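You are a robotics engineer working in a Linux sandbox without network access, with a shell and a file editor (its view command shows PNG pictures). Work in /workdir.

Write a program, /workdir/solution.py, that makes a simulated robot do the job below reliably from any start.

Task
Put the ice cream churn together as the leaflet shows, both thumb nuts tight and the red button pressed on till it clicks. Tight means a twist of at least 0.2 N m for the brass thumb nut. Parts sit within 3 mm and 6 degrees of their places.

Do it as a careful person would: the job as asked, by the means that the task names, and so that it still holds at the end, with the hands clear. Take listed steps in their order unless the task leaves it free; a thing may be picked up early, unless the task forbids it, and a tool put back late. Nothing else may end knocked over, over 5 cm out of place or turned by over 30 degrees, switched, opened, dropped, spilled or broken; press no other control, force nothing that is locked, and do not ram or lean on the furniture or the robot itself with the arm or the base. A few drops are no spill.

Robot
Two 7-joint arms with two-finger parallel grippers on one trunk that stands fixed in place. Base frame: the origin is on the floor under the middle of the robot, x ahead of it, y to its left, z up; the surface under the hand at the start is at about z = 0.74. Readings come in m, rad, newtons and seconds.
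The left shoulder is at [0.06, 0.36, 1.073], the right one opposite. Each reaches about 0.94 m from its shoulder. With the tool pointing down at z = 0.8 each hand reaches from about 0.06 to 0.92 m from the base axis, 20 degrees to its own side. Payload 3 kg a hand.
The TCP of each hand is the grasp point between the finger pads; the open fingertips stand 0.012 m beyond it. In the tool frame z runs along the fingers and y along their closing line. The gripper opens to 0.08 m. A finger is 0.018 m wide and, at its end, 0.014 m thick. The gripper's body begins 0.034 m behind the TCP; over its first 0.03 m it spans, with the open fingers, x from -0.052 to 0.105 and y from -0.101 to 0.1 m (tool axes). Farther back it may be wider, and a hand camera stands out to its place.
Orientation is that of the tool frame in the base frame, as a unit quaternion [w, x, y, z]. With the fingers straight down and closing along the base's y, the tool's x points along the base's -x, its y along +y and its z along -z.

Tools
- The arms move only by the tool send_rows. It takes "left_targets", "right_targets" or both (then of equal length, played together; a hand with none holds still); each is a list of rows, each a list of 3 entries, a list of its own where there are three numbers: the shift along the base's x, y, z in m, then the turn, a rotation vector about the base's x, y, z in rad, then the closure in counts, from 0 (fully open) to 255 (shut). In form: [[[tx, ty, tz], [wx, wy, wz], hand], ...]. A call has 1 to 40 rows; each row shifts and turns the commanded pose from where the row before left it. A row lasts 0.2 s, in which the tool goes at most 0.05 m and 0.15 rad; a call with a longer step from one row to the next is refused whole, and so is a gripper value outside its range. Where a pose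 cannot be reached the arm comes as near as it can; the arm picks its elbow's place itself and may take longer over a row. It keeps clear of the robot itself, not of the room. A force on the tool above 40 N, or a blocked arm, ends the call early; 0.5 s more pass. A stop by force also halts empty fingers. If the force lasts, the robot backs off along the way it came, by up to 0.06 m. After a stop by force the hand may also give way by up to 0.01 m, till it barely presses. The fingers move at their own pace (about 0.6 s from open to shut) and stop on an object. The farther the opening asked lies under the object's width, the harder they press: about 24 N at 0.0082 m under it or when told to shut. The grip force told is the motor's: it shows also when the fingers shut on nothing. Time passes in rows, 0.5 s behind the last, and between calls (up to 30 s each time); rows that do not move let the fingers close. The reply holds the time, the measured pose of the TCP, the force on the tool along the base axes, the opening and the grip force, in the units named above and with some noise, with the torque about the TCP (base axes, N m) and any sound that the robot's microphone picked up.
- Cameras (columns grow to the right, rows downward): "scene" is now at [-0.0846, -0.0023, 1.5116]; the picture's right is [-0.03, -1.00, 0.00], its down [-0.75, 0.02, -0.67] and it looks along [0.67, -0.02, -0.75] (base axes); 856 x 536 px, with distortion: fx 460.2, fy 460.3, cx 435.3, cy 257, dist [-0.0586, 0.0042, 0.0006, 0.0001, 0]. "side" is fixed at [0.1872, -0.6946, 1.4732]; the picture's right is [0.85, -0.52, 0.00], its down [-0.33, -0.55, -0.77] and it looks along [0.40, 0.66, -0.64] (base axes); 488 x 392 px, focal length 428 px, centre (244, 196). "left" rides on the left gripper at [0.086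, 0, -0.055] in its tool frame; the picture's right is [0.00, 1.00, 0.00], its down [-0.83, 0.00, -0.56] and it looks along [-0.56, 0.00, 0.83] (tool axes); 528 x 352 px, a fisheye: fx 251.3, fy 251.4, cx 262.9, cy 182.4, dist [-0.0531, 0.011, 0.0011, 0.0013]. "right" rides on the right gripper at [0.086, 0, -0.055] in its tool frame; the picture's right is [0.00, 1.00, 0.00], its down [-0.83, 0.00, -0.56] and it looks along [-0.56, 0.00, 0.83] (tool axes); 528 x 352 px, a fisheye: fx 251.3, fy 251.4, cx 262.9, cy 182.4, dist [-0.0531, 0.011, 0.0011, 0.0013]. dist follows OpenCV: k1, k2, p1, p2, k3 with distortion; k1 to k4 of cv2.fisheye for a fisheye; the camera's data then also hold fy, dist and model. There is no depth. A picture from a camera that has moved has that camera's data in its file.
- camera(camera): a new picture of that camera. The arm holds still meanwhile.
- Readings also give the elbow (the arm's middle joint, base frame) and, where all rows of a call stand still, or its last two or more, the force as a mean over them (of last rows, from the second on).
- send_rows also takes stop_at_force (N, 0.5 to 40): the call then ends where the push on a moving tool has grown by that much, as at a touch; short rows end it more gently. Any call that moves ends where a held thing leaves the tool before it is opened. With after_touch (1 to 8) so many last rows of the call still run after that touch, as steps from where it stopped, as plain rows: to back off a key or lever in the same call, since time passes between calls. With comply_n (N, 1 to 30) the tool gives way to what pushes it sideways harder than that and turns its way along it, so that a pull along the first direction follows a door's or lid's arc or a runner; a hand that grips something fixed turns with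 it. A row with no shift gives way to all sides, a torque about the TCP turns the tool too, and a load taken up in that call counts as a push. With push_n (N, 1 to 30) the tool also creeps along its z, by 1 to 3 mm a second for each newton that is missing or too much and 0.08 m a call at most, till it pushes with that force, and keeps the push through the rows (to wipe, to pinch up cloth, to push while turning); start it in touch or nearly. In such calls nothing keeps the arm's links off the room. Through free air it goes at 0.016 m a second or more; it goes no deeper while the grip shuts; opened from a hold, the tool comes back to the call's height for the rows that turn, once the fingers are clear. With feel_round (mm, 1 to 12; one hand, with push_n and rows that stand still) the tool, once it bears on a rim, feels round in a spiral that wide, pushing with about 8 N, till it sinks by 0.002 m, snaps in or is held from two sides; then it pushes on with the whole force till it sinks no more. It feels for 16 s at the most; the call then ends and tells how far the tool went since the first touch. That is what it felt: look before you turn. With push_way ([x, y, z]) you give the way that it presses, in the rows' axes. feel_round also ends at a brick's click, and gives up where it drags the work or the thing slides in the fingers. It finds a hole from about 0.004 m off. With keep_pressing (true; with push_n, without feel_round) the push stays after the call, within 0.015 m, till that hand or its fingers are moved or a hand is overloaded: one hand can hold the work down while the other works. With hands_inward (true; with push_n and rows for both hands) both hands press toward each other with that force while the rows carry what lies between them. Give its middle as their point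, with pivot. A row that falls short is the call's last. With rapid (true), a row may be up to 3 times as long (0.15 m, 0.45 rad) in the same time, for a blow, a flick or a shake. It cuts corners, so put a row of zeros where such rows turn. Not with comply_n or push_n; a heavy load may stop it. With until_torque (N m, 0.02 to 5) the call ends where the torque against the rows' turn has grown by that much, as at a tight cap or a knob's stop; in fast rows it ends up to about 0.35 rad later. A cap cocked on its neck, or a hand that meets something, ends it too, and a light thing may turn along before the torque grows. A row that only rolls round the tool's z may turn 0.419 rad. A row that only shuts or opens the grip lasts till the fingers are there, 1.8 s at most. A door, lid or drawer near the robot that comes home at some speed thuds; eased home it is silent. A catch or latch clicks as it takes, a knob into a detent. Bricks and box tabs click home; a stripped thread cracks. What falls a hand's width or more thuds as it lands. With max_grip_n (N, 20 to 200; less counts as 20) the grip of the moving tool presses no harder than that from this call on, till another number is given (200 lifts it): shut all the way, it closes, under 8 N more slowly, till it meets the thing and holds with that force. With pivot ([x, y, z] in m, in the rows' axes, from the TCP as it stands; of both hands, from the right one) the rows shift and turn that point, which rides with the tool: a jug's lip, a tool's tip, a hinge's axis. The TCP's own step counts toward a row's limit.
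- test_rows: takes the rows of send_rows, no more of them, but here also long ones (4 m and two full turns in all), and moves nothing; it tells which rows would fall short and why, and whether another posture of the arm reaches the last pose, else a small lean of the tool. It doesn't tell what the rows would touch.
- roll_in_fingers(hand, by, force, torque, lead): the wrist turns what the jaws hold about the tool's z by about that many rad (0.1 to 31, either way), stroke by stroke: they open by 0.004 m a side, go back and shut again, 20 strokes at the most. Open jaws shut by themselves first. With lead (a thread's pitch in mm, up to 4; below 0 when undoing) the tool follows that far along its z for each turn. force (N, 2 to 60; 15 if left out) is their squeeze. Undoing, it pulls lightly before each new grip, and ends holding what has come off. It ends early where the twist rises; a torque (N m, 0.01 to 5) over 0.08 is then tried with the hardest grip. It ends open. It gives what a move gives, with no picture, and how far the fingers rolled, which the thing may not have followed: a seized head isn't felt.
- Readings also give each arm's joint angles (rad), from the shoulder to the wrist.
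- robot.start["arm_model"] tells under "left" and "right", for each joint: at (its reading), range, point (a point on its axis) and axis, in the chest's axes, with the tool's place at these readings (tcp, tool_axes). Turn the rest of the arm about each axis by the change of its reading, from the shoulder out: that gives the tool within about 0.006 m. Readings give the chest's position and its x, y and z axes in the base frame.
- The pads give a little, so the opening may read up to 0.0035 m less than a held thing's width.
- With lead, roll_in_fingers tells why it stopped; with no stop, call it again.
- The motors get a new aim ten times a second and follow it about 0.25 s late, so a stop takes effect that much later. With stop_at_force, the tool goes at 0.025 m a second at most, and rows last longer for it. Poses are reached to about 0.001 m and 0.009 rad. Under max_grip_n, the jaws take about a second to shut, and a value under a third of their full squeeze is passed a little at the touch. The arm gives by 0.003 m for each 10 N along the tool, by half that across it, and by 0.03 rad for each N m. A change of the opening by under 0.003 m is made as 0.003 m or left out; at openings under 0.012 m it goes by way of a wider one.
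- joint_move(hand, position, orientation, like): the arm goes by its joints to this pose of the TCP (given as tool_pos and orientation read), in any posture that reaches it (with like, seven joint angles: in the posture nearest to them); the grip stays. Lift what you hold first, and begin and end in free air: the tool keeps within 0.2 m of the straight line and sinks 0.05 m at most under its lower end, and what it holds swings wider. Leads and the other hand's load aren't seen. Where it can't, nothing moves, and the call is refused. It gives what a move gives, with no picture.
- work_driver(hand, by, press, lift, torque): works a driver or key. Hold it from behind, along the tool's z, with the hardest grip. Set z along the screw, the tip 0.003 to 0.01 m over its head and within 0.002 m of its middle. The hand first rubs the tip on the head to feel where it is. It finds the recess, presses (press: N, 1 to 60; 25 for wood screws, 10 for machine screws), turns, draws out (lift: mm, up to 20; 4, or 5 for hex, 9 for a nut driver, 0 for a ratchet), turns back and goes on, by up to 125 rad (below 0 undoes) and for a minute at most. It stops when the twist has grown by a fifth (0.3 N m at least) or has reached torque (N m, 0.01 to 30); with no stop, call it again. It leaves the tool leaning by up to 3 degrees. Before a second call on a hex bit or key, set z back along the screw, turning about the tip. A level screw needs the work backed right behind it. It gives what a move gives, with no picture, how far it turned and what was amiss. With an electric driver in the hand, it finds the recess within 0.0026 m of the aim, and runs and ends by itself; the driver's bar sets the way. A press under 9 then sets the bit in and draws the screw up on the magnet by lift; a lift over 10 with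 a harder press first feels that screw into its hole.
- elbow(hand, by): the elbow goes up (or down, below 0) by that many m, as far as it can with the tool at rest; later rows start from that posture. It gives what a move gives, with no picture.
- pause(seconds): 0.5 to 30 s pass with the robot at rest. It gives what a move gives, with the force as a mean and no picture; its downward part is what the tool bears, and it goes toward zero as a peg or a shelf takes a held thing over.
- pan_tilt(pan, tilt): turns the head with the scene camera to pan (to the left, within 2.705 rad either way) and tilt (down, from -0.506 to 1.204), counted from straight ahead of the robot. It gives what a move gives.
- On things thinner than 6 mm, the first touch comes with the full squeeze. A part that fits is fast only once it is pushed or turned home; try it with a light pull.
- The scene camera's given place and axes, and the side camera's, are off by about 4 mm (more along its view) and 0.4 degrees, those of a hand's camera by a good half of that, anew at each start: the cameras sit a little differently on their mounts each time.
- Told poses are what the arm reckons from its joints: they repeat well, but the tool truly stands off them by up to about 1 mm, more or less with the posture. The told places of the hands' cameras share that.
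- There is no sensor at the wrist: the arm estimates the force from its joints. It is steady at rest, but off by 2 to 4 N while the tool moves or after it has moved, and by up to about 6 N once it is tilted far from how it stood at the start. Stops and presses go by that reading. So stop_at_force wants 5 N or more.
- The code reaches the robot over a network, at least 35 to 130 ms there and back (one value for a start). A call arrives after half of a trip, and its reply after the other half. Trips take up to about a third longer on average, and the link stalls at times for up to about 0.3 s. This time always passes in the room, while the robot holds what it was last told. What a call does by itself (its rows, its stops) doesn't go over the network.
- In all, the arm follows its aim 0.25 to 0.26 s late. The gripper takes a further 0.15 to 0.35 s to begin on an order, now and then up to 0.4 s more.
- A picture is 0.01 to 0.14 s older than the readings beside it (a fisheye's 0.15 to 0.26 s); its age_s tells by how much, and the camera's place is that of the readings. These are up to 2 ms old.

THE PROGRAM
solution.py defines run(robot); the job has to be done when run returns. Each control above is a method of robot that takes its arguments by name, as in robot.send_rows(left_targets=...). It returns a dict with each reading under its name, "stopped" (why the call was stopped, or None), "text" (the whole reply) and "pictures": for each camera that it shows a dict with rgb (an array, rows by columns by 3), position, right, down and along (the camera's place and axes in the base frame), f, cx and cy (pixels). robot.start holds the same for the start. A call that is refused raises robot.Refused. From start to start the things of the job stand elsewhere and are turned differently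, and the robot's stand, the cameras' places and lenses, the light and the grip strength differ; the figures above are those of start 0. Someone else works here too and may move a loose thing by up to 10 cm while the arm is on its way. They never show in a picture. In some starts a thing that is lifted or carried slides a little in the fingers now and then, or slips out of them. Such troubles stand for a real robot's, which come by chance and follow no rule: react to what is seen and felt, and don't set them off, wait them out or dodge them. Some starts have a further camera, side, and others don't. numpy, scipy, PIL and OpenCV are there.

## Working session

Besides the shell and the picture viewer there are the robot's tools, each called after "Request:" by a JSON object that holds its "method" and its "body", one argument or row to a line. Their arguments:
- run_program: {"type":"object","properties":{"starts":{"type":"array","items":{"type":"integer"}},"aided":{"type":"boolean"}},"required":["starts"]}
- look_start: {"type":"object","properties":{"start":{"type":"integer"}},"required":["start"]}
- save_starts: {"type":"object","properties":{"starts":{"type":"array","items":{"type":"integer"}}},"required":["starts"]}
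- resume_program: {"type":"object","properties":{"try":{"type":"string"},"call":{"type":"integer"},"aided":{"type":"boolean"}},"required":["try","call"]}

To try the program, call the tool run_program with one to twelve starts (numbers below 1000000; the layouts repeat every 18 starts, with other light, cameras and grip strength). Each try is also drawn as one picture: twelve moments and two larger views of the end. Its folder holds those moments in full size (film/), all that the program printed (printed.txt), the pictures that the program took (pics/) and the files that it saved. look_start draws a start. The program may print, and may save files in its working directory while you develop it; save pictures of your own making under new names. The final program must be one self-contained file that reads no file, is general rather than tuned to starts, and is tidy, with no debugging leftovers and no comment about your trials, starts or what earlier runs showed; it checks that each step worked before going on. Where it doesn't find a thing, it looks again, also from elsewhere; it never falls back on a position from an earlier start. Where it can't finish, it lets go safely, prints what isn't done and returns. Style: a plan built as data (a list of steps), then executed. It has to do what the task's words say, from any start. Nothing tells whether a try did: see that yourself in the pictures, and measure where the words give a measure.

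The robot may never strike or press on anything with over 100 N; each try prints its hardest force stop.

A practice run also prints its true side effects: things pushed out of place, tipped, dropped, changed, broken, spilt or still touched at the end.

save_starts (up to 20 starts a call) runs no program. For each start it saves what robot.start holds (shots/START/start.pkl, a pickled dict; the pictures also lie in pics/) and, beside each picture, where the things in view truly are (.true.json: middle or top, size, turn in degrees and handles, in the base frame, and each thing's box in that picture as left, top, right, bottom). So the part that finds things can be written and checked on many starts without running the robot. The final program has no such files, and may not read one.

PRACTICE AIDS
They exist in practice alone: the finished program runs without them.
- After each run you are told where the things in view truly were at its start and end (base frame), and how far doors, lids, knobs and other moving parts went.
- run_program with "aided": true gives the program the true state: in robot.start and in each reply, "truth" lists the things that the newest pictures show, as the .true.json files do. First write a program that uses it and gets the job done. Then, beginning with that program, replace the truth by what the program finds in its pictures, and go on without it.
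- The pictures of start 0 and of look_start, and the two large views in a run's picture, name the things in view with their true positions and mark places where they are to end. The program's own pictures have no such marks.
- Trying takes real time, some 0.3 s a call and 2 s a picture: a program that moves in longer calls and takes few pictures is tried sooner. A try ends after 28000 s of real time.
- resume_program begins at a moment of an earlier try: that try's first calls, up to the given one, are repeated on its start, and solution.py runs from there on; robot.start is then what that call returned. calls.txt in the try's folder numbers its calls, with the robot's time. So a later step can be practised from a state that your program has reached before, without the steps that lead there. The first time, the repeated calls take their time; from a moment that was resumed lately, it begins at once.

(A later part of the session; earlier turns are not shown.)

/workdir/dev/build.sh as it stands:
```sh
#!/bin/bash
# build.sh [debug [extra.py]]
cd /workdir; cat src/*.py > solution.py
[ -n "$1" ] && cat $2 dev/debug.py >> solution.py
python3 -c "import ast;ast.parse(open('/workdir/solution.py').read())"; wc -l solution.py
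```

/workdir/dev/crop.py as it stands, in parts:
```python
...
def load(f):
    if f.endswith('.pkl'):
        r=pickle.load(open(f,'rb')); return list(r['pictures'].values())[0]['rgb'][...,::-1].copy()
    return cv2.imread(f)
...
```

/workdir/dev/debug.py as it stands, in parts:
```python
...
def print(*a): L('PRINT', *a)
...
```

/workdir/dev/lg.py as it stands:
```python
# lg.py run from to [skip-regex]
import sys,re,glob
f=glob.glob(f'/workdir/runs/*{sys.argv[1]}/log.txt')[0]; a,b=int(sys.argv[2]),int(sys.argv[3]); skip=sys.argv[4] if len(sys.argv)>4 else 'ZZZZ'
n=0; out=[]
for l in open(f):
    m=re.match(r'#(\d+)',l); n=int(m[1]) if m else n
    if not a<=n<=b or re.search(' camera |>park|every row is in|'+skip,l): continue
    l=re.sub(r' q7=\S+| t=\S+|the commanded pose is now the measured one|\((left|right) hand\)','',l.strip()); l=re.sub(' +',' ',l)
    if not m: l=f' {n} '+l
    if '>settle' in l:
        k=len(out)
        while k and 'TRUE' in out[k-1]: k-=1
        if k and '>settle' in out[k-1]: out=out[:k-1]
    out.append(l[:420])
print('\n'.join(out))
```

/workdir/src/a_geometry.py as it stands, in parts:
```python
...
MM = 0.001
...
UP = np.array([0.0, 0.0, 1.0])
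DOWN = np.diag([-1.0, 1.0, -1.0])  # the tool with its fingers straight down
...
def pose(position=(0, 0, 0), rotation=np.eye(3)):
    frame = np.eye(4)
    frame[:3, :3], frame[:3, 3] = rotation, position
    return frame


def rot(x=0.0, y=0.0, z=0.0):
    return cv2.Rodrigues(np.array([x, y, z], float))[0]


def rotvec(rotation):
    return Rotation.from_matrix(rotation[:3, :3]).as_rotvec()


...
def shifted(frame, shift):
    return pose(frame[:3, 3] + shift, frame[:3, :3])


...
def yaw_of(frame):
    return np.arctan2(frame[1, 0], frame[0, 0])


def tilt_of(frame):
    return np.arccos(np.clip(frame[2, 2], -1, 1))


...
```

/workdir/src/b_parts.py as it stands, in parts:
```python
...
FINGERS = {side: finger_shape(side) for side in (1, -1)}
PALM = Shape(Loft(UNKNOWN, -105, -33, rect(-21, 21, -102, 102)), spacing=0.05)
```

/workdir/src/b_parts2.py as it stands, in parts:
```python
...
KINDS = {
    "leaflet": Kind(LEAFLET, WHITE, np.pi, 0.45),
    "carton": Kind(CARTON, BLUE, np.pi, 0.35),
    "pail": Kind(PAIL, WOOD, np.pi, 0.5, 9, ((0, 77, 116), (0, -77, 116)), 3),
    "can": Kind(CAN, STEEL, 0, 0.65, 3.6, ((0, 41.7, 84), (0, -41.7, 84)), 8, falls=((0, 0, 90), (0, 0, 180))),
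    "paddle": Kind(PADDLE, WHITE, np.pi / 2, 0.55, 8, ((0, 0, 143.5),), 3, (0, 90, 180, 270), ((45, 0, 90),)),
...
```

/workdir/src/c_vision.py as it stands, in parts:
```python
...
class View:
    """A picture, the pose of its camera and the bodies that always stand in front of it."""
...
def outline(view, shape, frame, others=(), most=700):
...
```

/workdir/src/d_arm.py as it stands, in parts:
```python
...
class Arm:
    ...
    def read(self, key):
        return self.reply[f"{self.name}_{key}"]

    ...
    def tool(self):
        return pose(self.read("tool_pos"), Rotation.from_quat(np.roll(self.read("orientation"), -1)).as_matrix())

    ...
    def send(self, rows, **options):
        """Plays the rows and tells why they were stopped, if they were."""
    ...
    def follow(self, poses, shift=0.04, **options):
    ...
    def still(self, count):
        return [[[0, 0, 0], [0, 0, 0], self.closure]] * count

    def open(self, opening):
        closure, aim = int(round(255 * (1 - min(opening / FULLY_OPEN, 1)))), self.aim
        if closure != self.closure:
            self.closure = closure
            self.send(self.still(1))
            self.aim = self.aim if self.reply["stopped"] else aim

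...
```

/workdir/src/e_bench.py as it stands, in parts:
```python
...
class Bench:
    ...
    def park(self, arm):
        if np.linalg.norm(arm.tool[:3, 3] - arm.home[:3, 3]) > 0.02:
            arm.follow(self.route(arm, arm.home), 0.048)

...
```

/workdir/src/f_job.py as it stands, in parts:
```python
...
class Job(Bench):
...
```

```bash
cd /workdir && cat > dev/x_rep.py <<'E'

def run(robot):
    job = Job(robot)
    arm = job.arms[1]
    job.park(job.arms[0])
    def err(goal): return np.r_[(arm.tool[:3,3]-goal[:3,3])*1e3, np.degrees(rotvec(arm.tool[:3,:3]@goal[:3,:3].T))]
    def rows(offs):
        offs=np.vstack([np.zeros(6),offs]); d=np.diff(offs,axis=0)
        return [[(x[:3]*MM).tolist(),np.radians(x[3:]).tolist(),0] for x in d]
    for goal in (pose((0.57,0.05,0.97),rot(z=0.3)@DOWN), pose((0.72,-0.05,0.97),rot(z=1.8)@DOWN)):
        arm.follow([goal]); print('E0',err(goal))
        for k in range(3): arm.send(arm.still(3)); print('still',err(goal))
        for k in range(2): arm.reply=robot.pause(seconds=2); print('pause',err(goal))
        for k in range(5): arm.send(rows([[3,3,3,0,0,1],[3,3,3,0,0,1],[0]*6])); print('diag',err(goal))
        for k in range(5): arm.send(rows([[0,0,8,0,0,0],[0,0,8,0,0,0],[0]*6])); print('hop8',err(goal))
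        for k in range(4):
            t=np.arange(16); a=3*(1-t/15)
            arm.send(rows(np.c_[a*np.cos(t*np.pi/2),a*np.sin(t*np.pi/2),a*np.cos(t*np.pi/2),0*t,0*t,.5*a*np.sin(t*np.pi/2)])); print('spiral',err(goal))
        for ax in (0,1,2):
          for sg in (1,-1):
            for k in range(6):
                d=np.zeros(6); d[ax]=.3*sg; arm.send(rows([d])); print('step',ax,sg,err(goal))
        for k in range(6): arm.send(rows([[0,0,-i,0,0,0] for i in range(1,6)])); print('down',err(shifted(goal,-5*MM*(k+1)*UP)))
        for k in range(6): arm.send(rows([[0,0,i,0,0,0] for i in range(1,6)])); print('up',err(shifted(goal,-5*MM*(5-k)*UP)))
E
dev/build.sh debug dev/x_rep.py
cat > dev/lib.py <<'E'
import sys,glob,pickle,os
for f in sorted(glob.glob('/workdir/src/*.py')): exec(open(f).read())
np.set_printoptions(precision=2, suppress=True, linewidth=200)
def ps(T): return f"({T[0,3]*1e3:.1f},{T[1,3]*1e3:.1f},{T[2,3]*1e3-740:.1f}) yaw {np.degrees(yaw_of(T)):.1f} tilt {np.degrees(tilt_of(T)):.1f}"
def rundir(r): return glob.glob(f'/workdir/runs/*{r}')[0]
def shape_named(n): return KINDS[n].shape if n in KINDS else globals().get(n or '')
def fits_of(r):
    f=open(rundir(r)+'/fits.pk','rb'); out=[]
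    while True:
        try: x=pickle.load(f)
        except EOFError: return out
        out.append(dict(zip('n who name before after q cam others screens slack axes'.split(),x),run=r))
def view_of(f):
    v=View(pickle.load(open(f"{rundir(f['run'])}/v{f['n']:03d}.pk",'rb'))); v.frame=f['cam']
    v.screens=list(zip([*FINGERS.values(),PALM],f['screens'])); return v
def others_of(f): return [(shape_named(n),T) for n,T in f['others'] if n]
def draw(v,bodies,box=None,sc=2,fingers=True,gam=.75):
    x0,y0,x1,y1=box or (0,0,*v.size)
    im=cv2.resize(np.pad(v.rgb,((200,200),(200,200),(0,0)))[y0+200:y1+200,x0+200:x1+200],None,fx=sc,fy=sc,interpolation=cv2.INTER_CUBIC).clip(0,255)
    im=(255*(im/255)**gam).astype(np.uint8)[...,::-1].copy()
    cols=[(0,255,0),(0,255,255),(255,255,0),(255,0,255),(0,128,255),(255,255,255)]
    scr=v.screens
    for k,(s,T) in enumerate(bodies+(scr[:2] if fingers else [])):
        v.screens=[b for b in scr if b[1] is not T]
        e=outline(v,s,T,[b for b in bodies if b[1] is not T])
        for p in e.pixels: cv2.circle(im,tuple(np.rint(((p-(x0,y0)+.5)*sc-.5)*16).astype(int).tolist()),int(8+2*sc),cols[k%6],-1,cv2.LINE_AA,4)
    v.screens=scr
    return im
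def tile(ims,cols,out='/workdir/view/a.png'):
    H=max(i.shape[0] for i in ims);W=max(i.shape[1] for i in ims)
    ims=[np.pad(i,((0,H-i.shape[0]),(0,W-i.shape[1]),(0,0))) for i in ims]
    while len(ims)%cols: ims.append(ims[0]*0)
    cv2.imwrite(out,np.vstack([np.hstack(ims[i:i+cols]) for i in range(0,len(ims),cols)]))
E
cat > dev/ov.py <<'E'
# ov.py cols run:n[:x0:y0:x1:y1:scale][r] ...   overlay of the last fit made on picture n (r: raw)
exec(open('/workdir/dev/lib.py').read())
ims=[]
for a in sys.argv[2:]:
    raw=a.endswith('r'); r,n,*b=a.rstrip('r').split(':'); b=list(map(int,b))
    F=[f for f in fits_of(r) if f['n']==int(n)]
    if F and not raw: f=F[-1]; v=view_of(f); B=[(shape_named(f['name']),f['after'])]+others_of(f)
    else: v=View(pickle.load(open(f'{rundir(r)}/v{int(n):03d}.pk','rb'))); B=[]
    im=draw(v,B,b[:4] if len(b)>1 else None,b[-1] if b else 1); cv2.putText(im,r[-2:]+':'+n,(3,15),0,.5,(0,255,255),1); ims.append(im)
tile(ims,int(sys.argv[1]))
E
python3 dev/ov.py 2 007_start1:8:60:0:460:352:2 007_start2:146:60:0:460:352:2 007_start2:223:184:110:344:230:5 007_start2:228:184:110:344:230:5
```

```text
1210 solution.py
```

View /workdir/view/a.png

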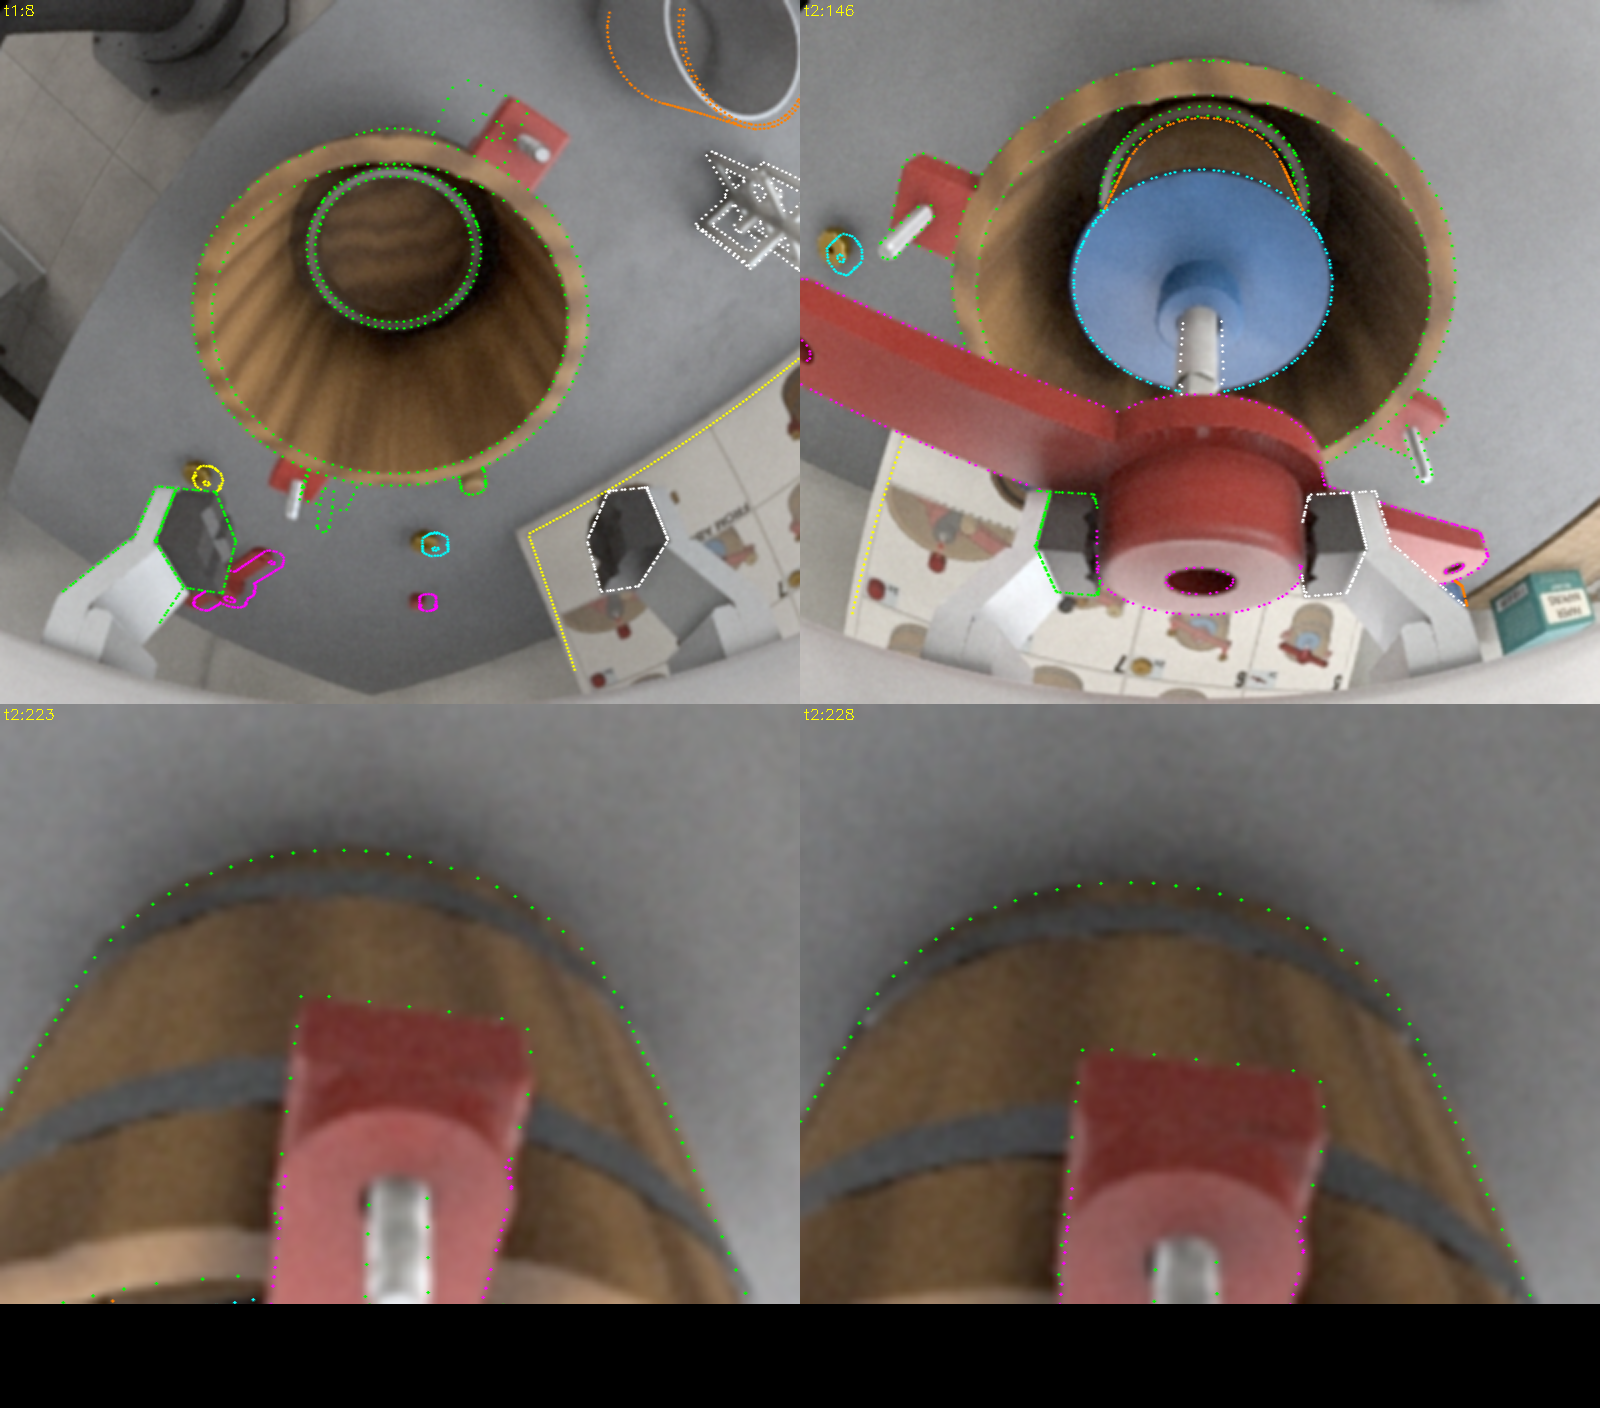

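Request:
{"method": "run_program", "body": {
  "starts": [2],
  "aided": true
}}

```text
start 2: the program ran to its end; ended at 184 s after 137 calls; force stops 0; side effects: none; picture: runs/008_start2/film.png
truly, at the start (base frame, m): wooden churn pail middle [0.566, 0.086, 0.815], turned -94.0 degrees; churn can middle [0.464, 0.297, 0.784], turned -48.0 degrees; churn paddle middle [0.667, 0.284, 0.821], turned -123.0 degrees; blue can lid middle [0.497, 0.525, 0.754], turned -145.0 degrees; red churn bridge middle [0.653, -0.288, 0.753], turned -18.0 degrees; churn crank middle [0.466, -0.355, 0.762], turned 54.0 degrees; brass thumb nut middle [0.674, -0.132, 0.748], turned -59.0 degrees; brass thumb nut middle [0.39, 0.148, 0.748], turned -142.0 degrees; red crank button middle [0.458, -0.126, 0.748], turned 89.0 degrees; churn leaflet middle [0.854, 0.147, 0.873], turned -93.0 degrees
truly, at the end (base frame, m): wooden churn pail middle [0.566, 0.086, 0.815], turned -94.0 degrees; churn can middle [0.464, 0.297, 0.784], turned -48.0 degrees; churn paddle middle [0.667, 0.284, 0.821], turned -123.0 degrees; blue can lid middle [0.497, 0.525, 0.754], turned -145.0 degrees; red churn bridge middle [0.653, -0.288, 0.753], turned -18.0 degrees; churn crank middle [0.466, -0.355, 0.762], turned 54.0 degrees; brass thumb nut middle [0.674, -0.132, 0.748], turned -59.0 degrees; brass thumb nut middle [0.39, 0.148, 0.748], turned -142.0 degrees; red crank button middle [0.458, -0.126, 0.748], turned 89.0 degrees; churn leaflet middle [0.854, 0.147, 0.873], turned -93.0 degrees
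```

```bash
cd /workdir && grep "PRINT\|Error" $(ls -d runs/* | tail -1)/log.txt | cut -c7- | tr -s ' ' | paste - - 
```

```text
E0 [-0.8 1.1 0.5 -0.1 -0.13 0.06]	still [-0.5 0.1 0. -0.11 -0.02 0.06]
still [-0.5 0.1 -0.1 -0.11 -0.02 0.06]	still [-0.5 0.1 -0.1 -0.11 -0.02 0.06]
pause [-0.5 0.1 -0.1 -0.11 -0.02 0.06]	pause [-0.5 0.1 -0.1 -0.11 -0.02 0.06]
diag [ 0.1 0. -0.2 -0.11 -0.02 0.06]	diag [ 0. 0.6 0.8 -0.11 -0.02 0.06]
diag [-0.6 0.4 0.3 -0.13 0.1 0.06]	diag [-0.3 0. 0.1 -0.13 0.1 0.06]
diag [-0.2 0. 0.1 -0.13 0.1 0.06]	hop8 [-0.3 -0.1 0.6 -0.15 0.21 0.06]
hop8 [-0.4 -0.1 0.4 -0.15 0.21 0.06]	hop8 [-0.6 0. 0.4 -0.15 0.21 0.06]
hop8 [-0.6 -0.1 0.4 -0.15 0.21 0.06]	hop8 [-0.6 -0.1 -0.2 -0.15 0.21 0.06]
spiral [-0.5 0.3 0.1 -0.15 0.21 0.06]	spiral [-0.7 0.2 0.6 -0.13 0.1 -0.05]
spiral [-0.7 0.1 0.2 -0.15 0.21 -0.05]	spiral [ 0. 0.4 0.5 -0.23 -0.03 0.3 ]
step 0 1 [ 0. 0.5 0.6 -0.23 -0.03 0.3 ]	step 0 1 [ 0. 0.4 0.5 -0.23 -0.03 0.3 ]
step 0 1 [ 0. 0.5 0.5 -0.23 -0.03 0.3 ]	step 0 1 [ 1.1 -0.4 0.4 -0.23 -0.03 0.3 ]
step 0 1 [ 1. -0.4 0.5 -0.23 -0.03 0.3 ]	step 0 1 [ 1. -0.4 0.5 -0.23 -0.03 0.3 ]
step 0 -1 [ 1. -0.3 0.5 -0.23 -0.03 0.3 ]	step 0 -1 [ 1. -0.3 0.5 -0.23 -0.03 0.3 ]
step 0 -1 [ 1. -0.4 0.5 -0.23 -0.03 0.3 ]	step 0 -1 [-0.2 0.7 0.7 -0.21 -0.15 0.3 ]
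step 0 -1 [-0.1 0.6 0.6 -0.23 -0.03 0.3 ]	step 0 -1 [-0.1 0.7 0.6 -0.23 -0.03 0.3 ]
step 1 1 [-0.1 0.7 0.6 -0.23 -0.03 0.3 ]	step 1 1 [-0.1 0.7 0.6 -0.23 -0.03 0.3 ]
step 1 1 [-0.2 0.7 0.6 -0.23 -0.03 0.3 ]	step 1 1 [-0.4 1.7 0.4 -0.23 -0.03 0.3 ]
step 1 1 [-0.3 1.6 0.5 -0.23 -0.03 0.3 ]	step 1 1 [-0.3 1.6 0.5 -0.23 -0.03 0.3 ]
step 1 -1 [-0.3 1.6 0.5 -0.23 -0.03 0.3 ]	step 1 -1 [-0.3 1.6 0.5 -0.23 -0.03 0.3 ]
step 1 -1 [-0.3 1.6 0.5 -0.23 -0.03 0.3 ]	step 1 -1 [-0.1 0.2 0.6 -0.1 -0.13 0.3 ]
step 1 -1 [-0.2 0.3 0.6 -0.23 -0.03 0.3 ]	step 1 -1 [-0.2 0.3 0.6 -0.23 -0.03 0.3 ]
step 2 1 [-0.1 0.3 0.6 -0.23 -0.03 0.3 ]	step 2 1 [-0.1 0.3 0.6 -0.23 -0.03 0.3 ]
step 2 1 [-0.3 0.6 1.6 -0.23 -0.03 0.3 ]	step 2 1 [-0.3 0.6 1.5 -0.23 -0.03 0.3 ]
step 2 1 [-0.3 0.6 1.5 -0.23 -0.03 0.3 ]	step 2 1 [-0.1 0.5 2.6 -0.23 -0.03 0.3 ]
step 2 -1 [-0.1 0.7 1.6 -0.23 -0.03 0.3 ]	step 2 -1 [-0.1 0.7 1.8 -0.23 -0.03 0.3 ]
step 2 -1 [-0.1 0.7 1.8 -0.23 -0.03 0.3 ]	step 2 -1 [-0.1 0.7 1.7 -0.23 -0.03 0.3 ]
step 2 -1 [ 0. 0.7 0.3 -0.23 -0.03 0.3 ]	step 2 -1 [ 0. 0.7 0.5 -0.23 -0.03 0.3 ]
down [-0.1 0.2 -0.1 -0.23 -0.03 0.3 ]	down [-0.2 0.5 0.5 -0.23 -0.03 0.3 ]
down [ 0. 0.4 0. -0.23 -0.03 0.3 ]	down [-0.4 0.4 0. -0.23 -0.03 0.3 ]
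down [-0.6 0.3 0. -0.23 -0.03 0.3 ]	down [-0.3 0.2 0.6 -0.23 -0.03 0.3 ]
up [-0.6 0.1 0.1 -0.23 -0.03 0.3 ]	up [-0.5 0.2 0.5 -0.1 -0.13 0.3 ]
up [-0.3 0.2 0.3 -0.1 -0.13 0.3 ]	up [-0.8 0. 0.4 -0.23 -0.03 0.3 ]
up [-0.5 0.1 0.4 -0.1 -0.13 0.3 ]	up [-0.7 0.2 0.4 -0.1 -0.13 0.3 ]
E0 [ 0.3 0.5 0.6 -0.36 0.29 0.19]	still [ 0.4 0.2 0.6 -0.34 0.12 -0.06]
still [ 0.4 0.2 0.5 -0.36 0.28 -0.06]	still [ 0.4 0.2 0.5 -0.36 0.28 -0.06]
pause [ 0.4 0.2 0.5 -0.36 0.28 -0.06]	pause [ 0.4 0.2 0.5 -0.36 0.28 -0.06]
diag [ 0.3 0.1 0.4 -0.36 0.28 -0.22]	diag [ 0.1 0.1 0.8 -0.41 0.03 -0.06]
diag [ 0.2 0.1 0.9 -0.41 0.03 -0.06]	diag [ 0. 0.6 0.3 -0.41 0.03 -0.06]
diag [ 0.6 0.4 0.2 -0.34 0.12 -0.31]	hop8 [ 0.5 0.4 0.3 -0.5 0.11 -0.38]
hop8 [ 0.6 0.2 0.1 -0.34 0.12 -0.31]	hop8 [ 0.6 0.1 0.3 -0.34 0.12 -0.31]
hop8 [ 0.6 0. 0.1 -0.34 0.12 -0.31]	hop8 [ 0.6 -0.1 0.1 -0.34 0.12 -0.31]
spiral [ 0.1 0. 0.2 -0.04 0.32 -0.31]	spiral [ 0.7 0.3 0. -0.02 0.16 -0.06]
spiral [ 0.2 0.3 0. 0. 0. -0.06]	spiral [ 0.2 0. 0.2 -0.02 0.16 -0.31]
step 0 1 [ 0.8 0.3 -0.4 -0.02 0.16 -0.31]	step 0 1 [ 0.8 0. 0.4 -0.02 0.16 -0.31]
step 0 1 [ 0.8 0. 0.4 -0.02 0.16 -0.31]	step 0 1 [ 1.6 0. 0.3 -0.02 0.16 -0.31]
step 0 1 [ 1.6 -0.1 0.5 -0.02 0.16 -0.31]	step 0 1 [ 1.6 -0.1 0.5 -0.02 0.16 -0.31]
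step 0 -1 [ 1.6 -0.1 0.5 -0.02 0.16 -0.31]	step 0 -1 [ 1.6 -0.1 0.5 -0.02 0.16 -0.31]
step 0 -1 [ 1.6 -0.1 0.5 -0.02 0.16 -0.31]	step 0 -1 [ 0.8 -0.1 0.6 0. 0. -0.31]
step 0 -1 [ 0.8 -0.1 0.3 -0.02 0.16 -0.31]	step 0 -1 [ 0.8 -0.1 0.4 -0.02 0.16 -0.31]
step 1 1 [ 0.8 -0.1 0.4 -0.02 0.16 -0.31]	step 1 1 [ 0.5 1. 0.5 -0.02 0.16 -0.31]
step 1 1 [ 0.5 1. 0.4 -0.02 0.16 -0.31]	step 1 1 [ 0.5 1. 0.5 -0.02 0.16 -0.31]
step 1 1 [ 0.5 1. 0.5 -0.02 0.16 -0.31]	step 1 1 [ 0.1 1.8 0.3 -0.02 0.16 -0.31]
step 1 -1 [ 0.1 1.7 0.4 -0.02 0.16 -0.31]	step 1 -1 [ 0.8 0.9 0.3 -0.02 0.16 -0.31]
step 1 -1 [ 0.7 1. 0.3 -0.02 0.16 -0.31]	step 1 -1 [ 0.7 0.9 0.3 -0.02 0.16 -0.31]
step 1 -1 [ 0.7 0.9 0.3 -0.02 0.16 -0.31]	step 1 -1 [ 0.7 0.1 0.3 -0.02 0.16 -0.31]
step 2 1 [ 0.7 0.1 0.3 -0.02 0.16 -0.31]	step 2 1 [ 0.7 0.1 0.3 -0.02 0.16 -0.31]
step 2 1 [ 0.8 0. 1.4 -0.02 0.16 -0.31]	step 2 1 [ 0.8 -0.1 1.3 -0.02 0.16 -0.31]
step 2 1 [ 0.8 -0.1 1.3 -0.02 0.16 -0.31]	step 2 1 [ 0.7 -0.2 2.4 -0.02 0.16 -0.31]
step 2 -1 [ 0.7 -0.2 2.3 -0.02 0.16 -0.31]	step 2 -1 [ 0.7 -0.1 1.1 -0.02 0.16 -0.31]
step 2 -1 [ 0.7 -0.1 1.1 -0.02 0.16 -0.31]	step 2 -1 [ 0.7 -0.1 1.1 -0.02 0.16 -0.31]
step 2 -1 [ 0.7 -0.2 0.2 -0.02 0.16 -0.31]	step 2 -1 [ 0.7 -0.2 0.3 -0.02 0.16 -0.31]
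down [ 0.7 0. 0.2 -0.02 0.16 -0.31]	down [-0.2 0. 0.8 -0.02 0.16 -0.31]
down [ 0.5 0.6 0. -0.02 0.16 -0.31]	down [ 0.4 0.6 0.2 -0.02 0.16 -0.31]
down [ 0.5 0.4 0.7 -0.02 0.16 -0.31]	down [ 0.8 0.4 0.6 -0.02 0.16 -0.31]
up [ 0.5 0.6 0.8 -0.02 0.16 -0.31]	up [ 0.6 0.4 0.2 -0.02 0.16 -0.31]
up [ 0.6 0.1 0.2 -0.02 0.16 -0.31]	up [ 0.6 0.2 0.6 -0.02 0.16 -0.31]
up [ 0.4 -0.1 0.7 -0.02 0.16 -0.31]	up [ 0.2 -0.2 0.3 -0.02 0.16 -0.31]
```

```bash
cd /workdir && python3 dev/lg.py 007_start2 163 180 '>open' | cut -c1-200; python3 - <<'E'
import pickle
s=pickle.load(open('shots/2/start.pkl','rb'))
print(s['arm_model']['right']); p=s['pictures']['right']; print({k:v for k,v in p.items() if k!='rgb'})
E
grep -n "#23[6-9]" runs/007_start2/log.txt | cut -c1-200; tail -5 runs/007_start2/calls.txt | cut -c1-300
```

```text
#164 do>take>travel {right: 12} (389.1,156.4,57.1) F[3.1,-1.0,-0.4] Tz-0.02 o=80.0 g=0.0
 165 fit refine nut q=0.06 (385.5,156.6,0.0) yaw 14.5 tilt 0.0 d=[-4.16 0.72 0. ] r=[-0. 0. 19.12]
 165 detect nut 0.2s 0.69 (390.0,146.3,0.1) yaw -6.9 tilt 0.0; 0.69 (390.0,146.3,0.1) yaw -7.0 tilt 0.0; 0.67 (390.0,146.3,0.1) yaw 37.5 tilt 0.0
 165 detect nut 0.2s 0.69 (390.0,146.3,0.1) yaw -6.9 tilt 0.0; 0.69 (390.0,146.3,0.1) yaw -7.0 tilt 0.0; 0.67 (390.0,146.3,0.1) yaw 37.5 tilt 0.0
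 165 PRINT nut: the nut is not where it was
#166 recover>rise {right: 3} (389.5,156.3,96.3) F[0.7,0.2,-0.7] Tz-0.05 o=80.0 g=0.1
 168 detect nut 0.2s 1.00 (389.6,156.2,0.0) yaw -0.1 tilt 0.0; 1.00 (677.9,-122.8,-0.0) yaw 24.3 tilt 0.0; 1.00 (678.0,-122.4,-0.0) yaw 1.5 tilt 0.0
#170 do>take>travel {left: 26} (389.2,157.0,56.8) F[0.8,-0.7,1.6] Tz-0.08 o=80.0 g=0.0
 170 TRUE nut (416,164) z 0..16 yaw -140.0 tilt 1
 171 TRUE nut (436,177) z 0..16 yaw -137.0 tilt 0
 171 fit refine nut q=0.11 (386.3,155.4,0.0) yaw 2.3 tilt 0.0 d=[-3.3 -0.71 0.01] r=[ 0. -0. 2.43]
 171 detect nut 0.2s 0.94 (402.5,155.1,-0.1) yaw 39.5 tilt 0.0; 0.93 (402.6,155.1,-0.2) yaw -3.6 tilt 0.0; 0.92 (402.6,155.0,-0.2) yaw -4.2 tilt 0.0
 172 TRUE nut (469,198) z 0..16 yaw -136.0 tilt 0
#173 do>take {left: 6} (402.3,155.3,20.2) F[0.7,1.1,2.8] Tz0.13 o=51.0 g=0.1
 174 fit refine nut q=0.00 (402.5,155.1,-0.1) yaw -5.5 tilt 0.0 d=[ 0. 0. -0.] r=[0. 0. 0.]
 174 detect nut 0.1s
 174 detect nut 0.2s 0.85 (468.3,197.6,-0.2) yaw -1.4 tilt 0.0; 0.69 (467.7,197.8,0.2) yaw 37.0 tilt 0.0; 0.68 (467.6,197.9,0.2) yaw 36.6 tilt 0.0
 174 PRINT nut: the nut is not where it was
#175 recover>rise {left: 3} (402.2,155.8,60.3) F[0.6,-0.4,0.5] Tz0.08 o=51.0 g=0.0
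#177 do>take>travel {left: 9} (468.1,198.4,103.6) F[-1.1,0.2,0.9] Tz-0.03 o=51.0 g=0.0
 179 fit refine nut q=0.90 (469.3,196.8,-0.2) yaw -2.1 tilt 0.0 d=[ 0.92 -0.82 -0.03] r=[ 0. 0. -0.66]
{'at': [0.20804, -0.11956, 0.10804, 2.1389, 0.01431, 1.12225, 0.30892], 'range': [[-2.86234, 2.86234], [-1.72788, 1.72788], [-2.86234, 2.86234], [0.10472, 3.03687], [-2.86234, 2.86234], [-0.57596, 3.12414], [-3.64774, 2.07694]], 'point': [[0.06, -0.36, 0.0], [0.06, -0.36, 0.0], [0.0231, -0.3678, 0.3137], [0.101, -0.3423, 0.3235], [0.4643, -0.2251, 0.2311], [0.4643, -0.2251, 0.2311], [0.548, -0.1983, 0.1241]], 'axis': [[0.0, 0.0, 1.0], [-0.2065, 0.9785, 0.0], [-0.1167, -0.0246, 0.9929], [-0.3099, 0.9507, -0.0129], [0.8582, 0.2739, -0.4342], [-0.3041, 0.9526, 0.0], [-0.0006, -0.0002, -1.0]], 'slides': [False, False, False, False, False, False, False], 'tcp': [0.548, -0.1984, 0.0241], 'tool_axes': [[-1.0, 0.0, 0.0006], [0.0, 1.0, -0.0002], [-0.0006, -0.0002, -1.0]]}
{'position': array([ 0.4634, -0.1986,  1.1508]), 'right': array([ 2.0e-04,  1.0e+00, -1.5e-03]), 'down': array([8.263e-01, 7.000e-04, 5.633e-01]), 'along': array([ 0.5633, -0.0014, -0.8263]), 'f': 251.3, 'cx': 262.9, 'cy': 182.4, 'fy': 251.4, 'dist': array([-0.0531,  0.011 ,  0.0011,  0.0013]), 'model': 'fisheye', 'age_s': 0.23}
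442:#236  do>open {right: 1} t=494.8 (557.4,-7.7,212.3) F[1.9,0.2,-0.9] Tz0.07 o=80.0 g=0.0 q7=-1.4 
443:#237 camera do>look {camera: right} 
447:#238 test_rows do>first_reachable>can_follow {right: 7} right hand would fall short: row 6, 7 (row 6: joint 1 at its end (1 is at the shoulder); short by 0.017 m and 0.035 rad; another posture of 
448:#239 test_rows do>first_reachable>can_follow {right: 8} right hand would fall short: row 7, 8 (row 7: joint 1 at its end (1 is at the shoulder); short by 0.017 m and 0.07 rad; another posture of t
257 517.3 s send_rows
258 517.5 s test_rows
259 517.6 s test_rows
260 517.8 s test_rows
261 517.9 s test_rows
```

```bash
cd /workdir && python3 dev/lg.py 007_start2 186 221 '>open|TRUE' | grep "fit.*nut" | cut -c1-100; python3 dev/ov.py 3 007_start2:228:204:190:324:310:4 007_start2:221:204:200:324:320:4 007_start2:188:204:200:324:320:4 007_start2:228:204:190:324:310:4r 007_start2:221:204:200:324:320:4r 007_start2:165:174:140:294:260:4r
```

```text
 188 fit take nut q=0.70 (469.0,195.7,-0.2) yaw -2.0 tilt 0.0 d=[-0.3 -0.6 -0.17] r=[-0.01 -0.04 -1.
 190 fit check_hold nut q=0.69 (581.2,180.5,161.5) yaw -65.5 tilt 1.9 d=[0.58 1.6 0.04] r=[-1.15 -1.
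 195 fit check_hold nut q=0.73 (580.1,180.3,156.9) yaw -63.8 tilt 4.8 d=[-1.52 0.01 -0.08] r=[ 0.82 
 208 fit do nut q=0.02 (582.1,178.9,138.1) yaw -66.2 tilt 0.1 d=[ 1.59 -1.51 5.39] r=[0.08 0.09 0.25
 212 fit refine nut q=0.06 (677.5,-118.4,-0.0) yaw 14.1 tilt 0.0 d=[-0.53 4.38 -0.01] r=[ 0. 0. -11.
 215 fit refine nut q=0.85 (675.3,-132.0,-0.8) yaw 31.2 tilt 0.0 d=[-0.08 1.38 -0.42] r=[-0.01 -0.01
 221 fit take nut q=0.87 (676.4,-131.6,-1.5) yaw 30.0 tilt 0.1 d=[ 1.1 0.38 -0.73] r=[ 0. -0.05 -1.2
```

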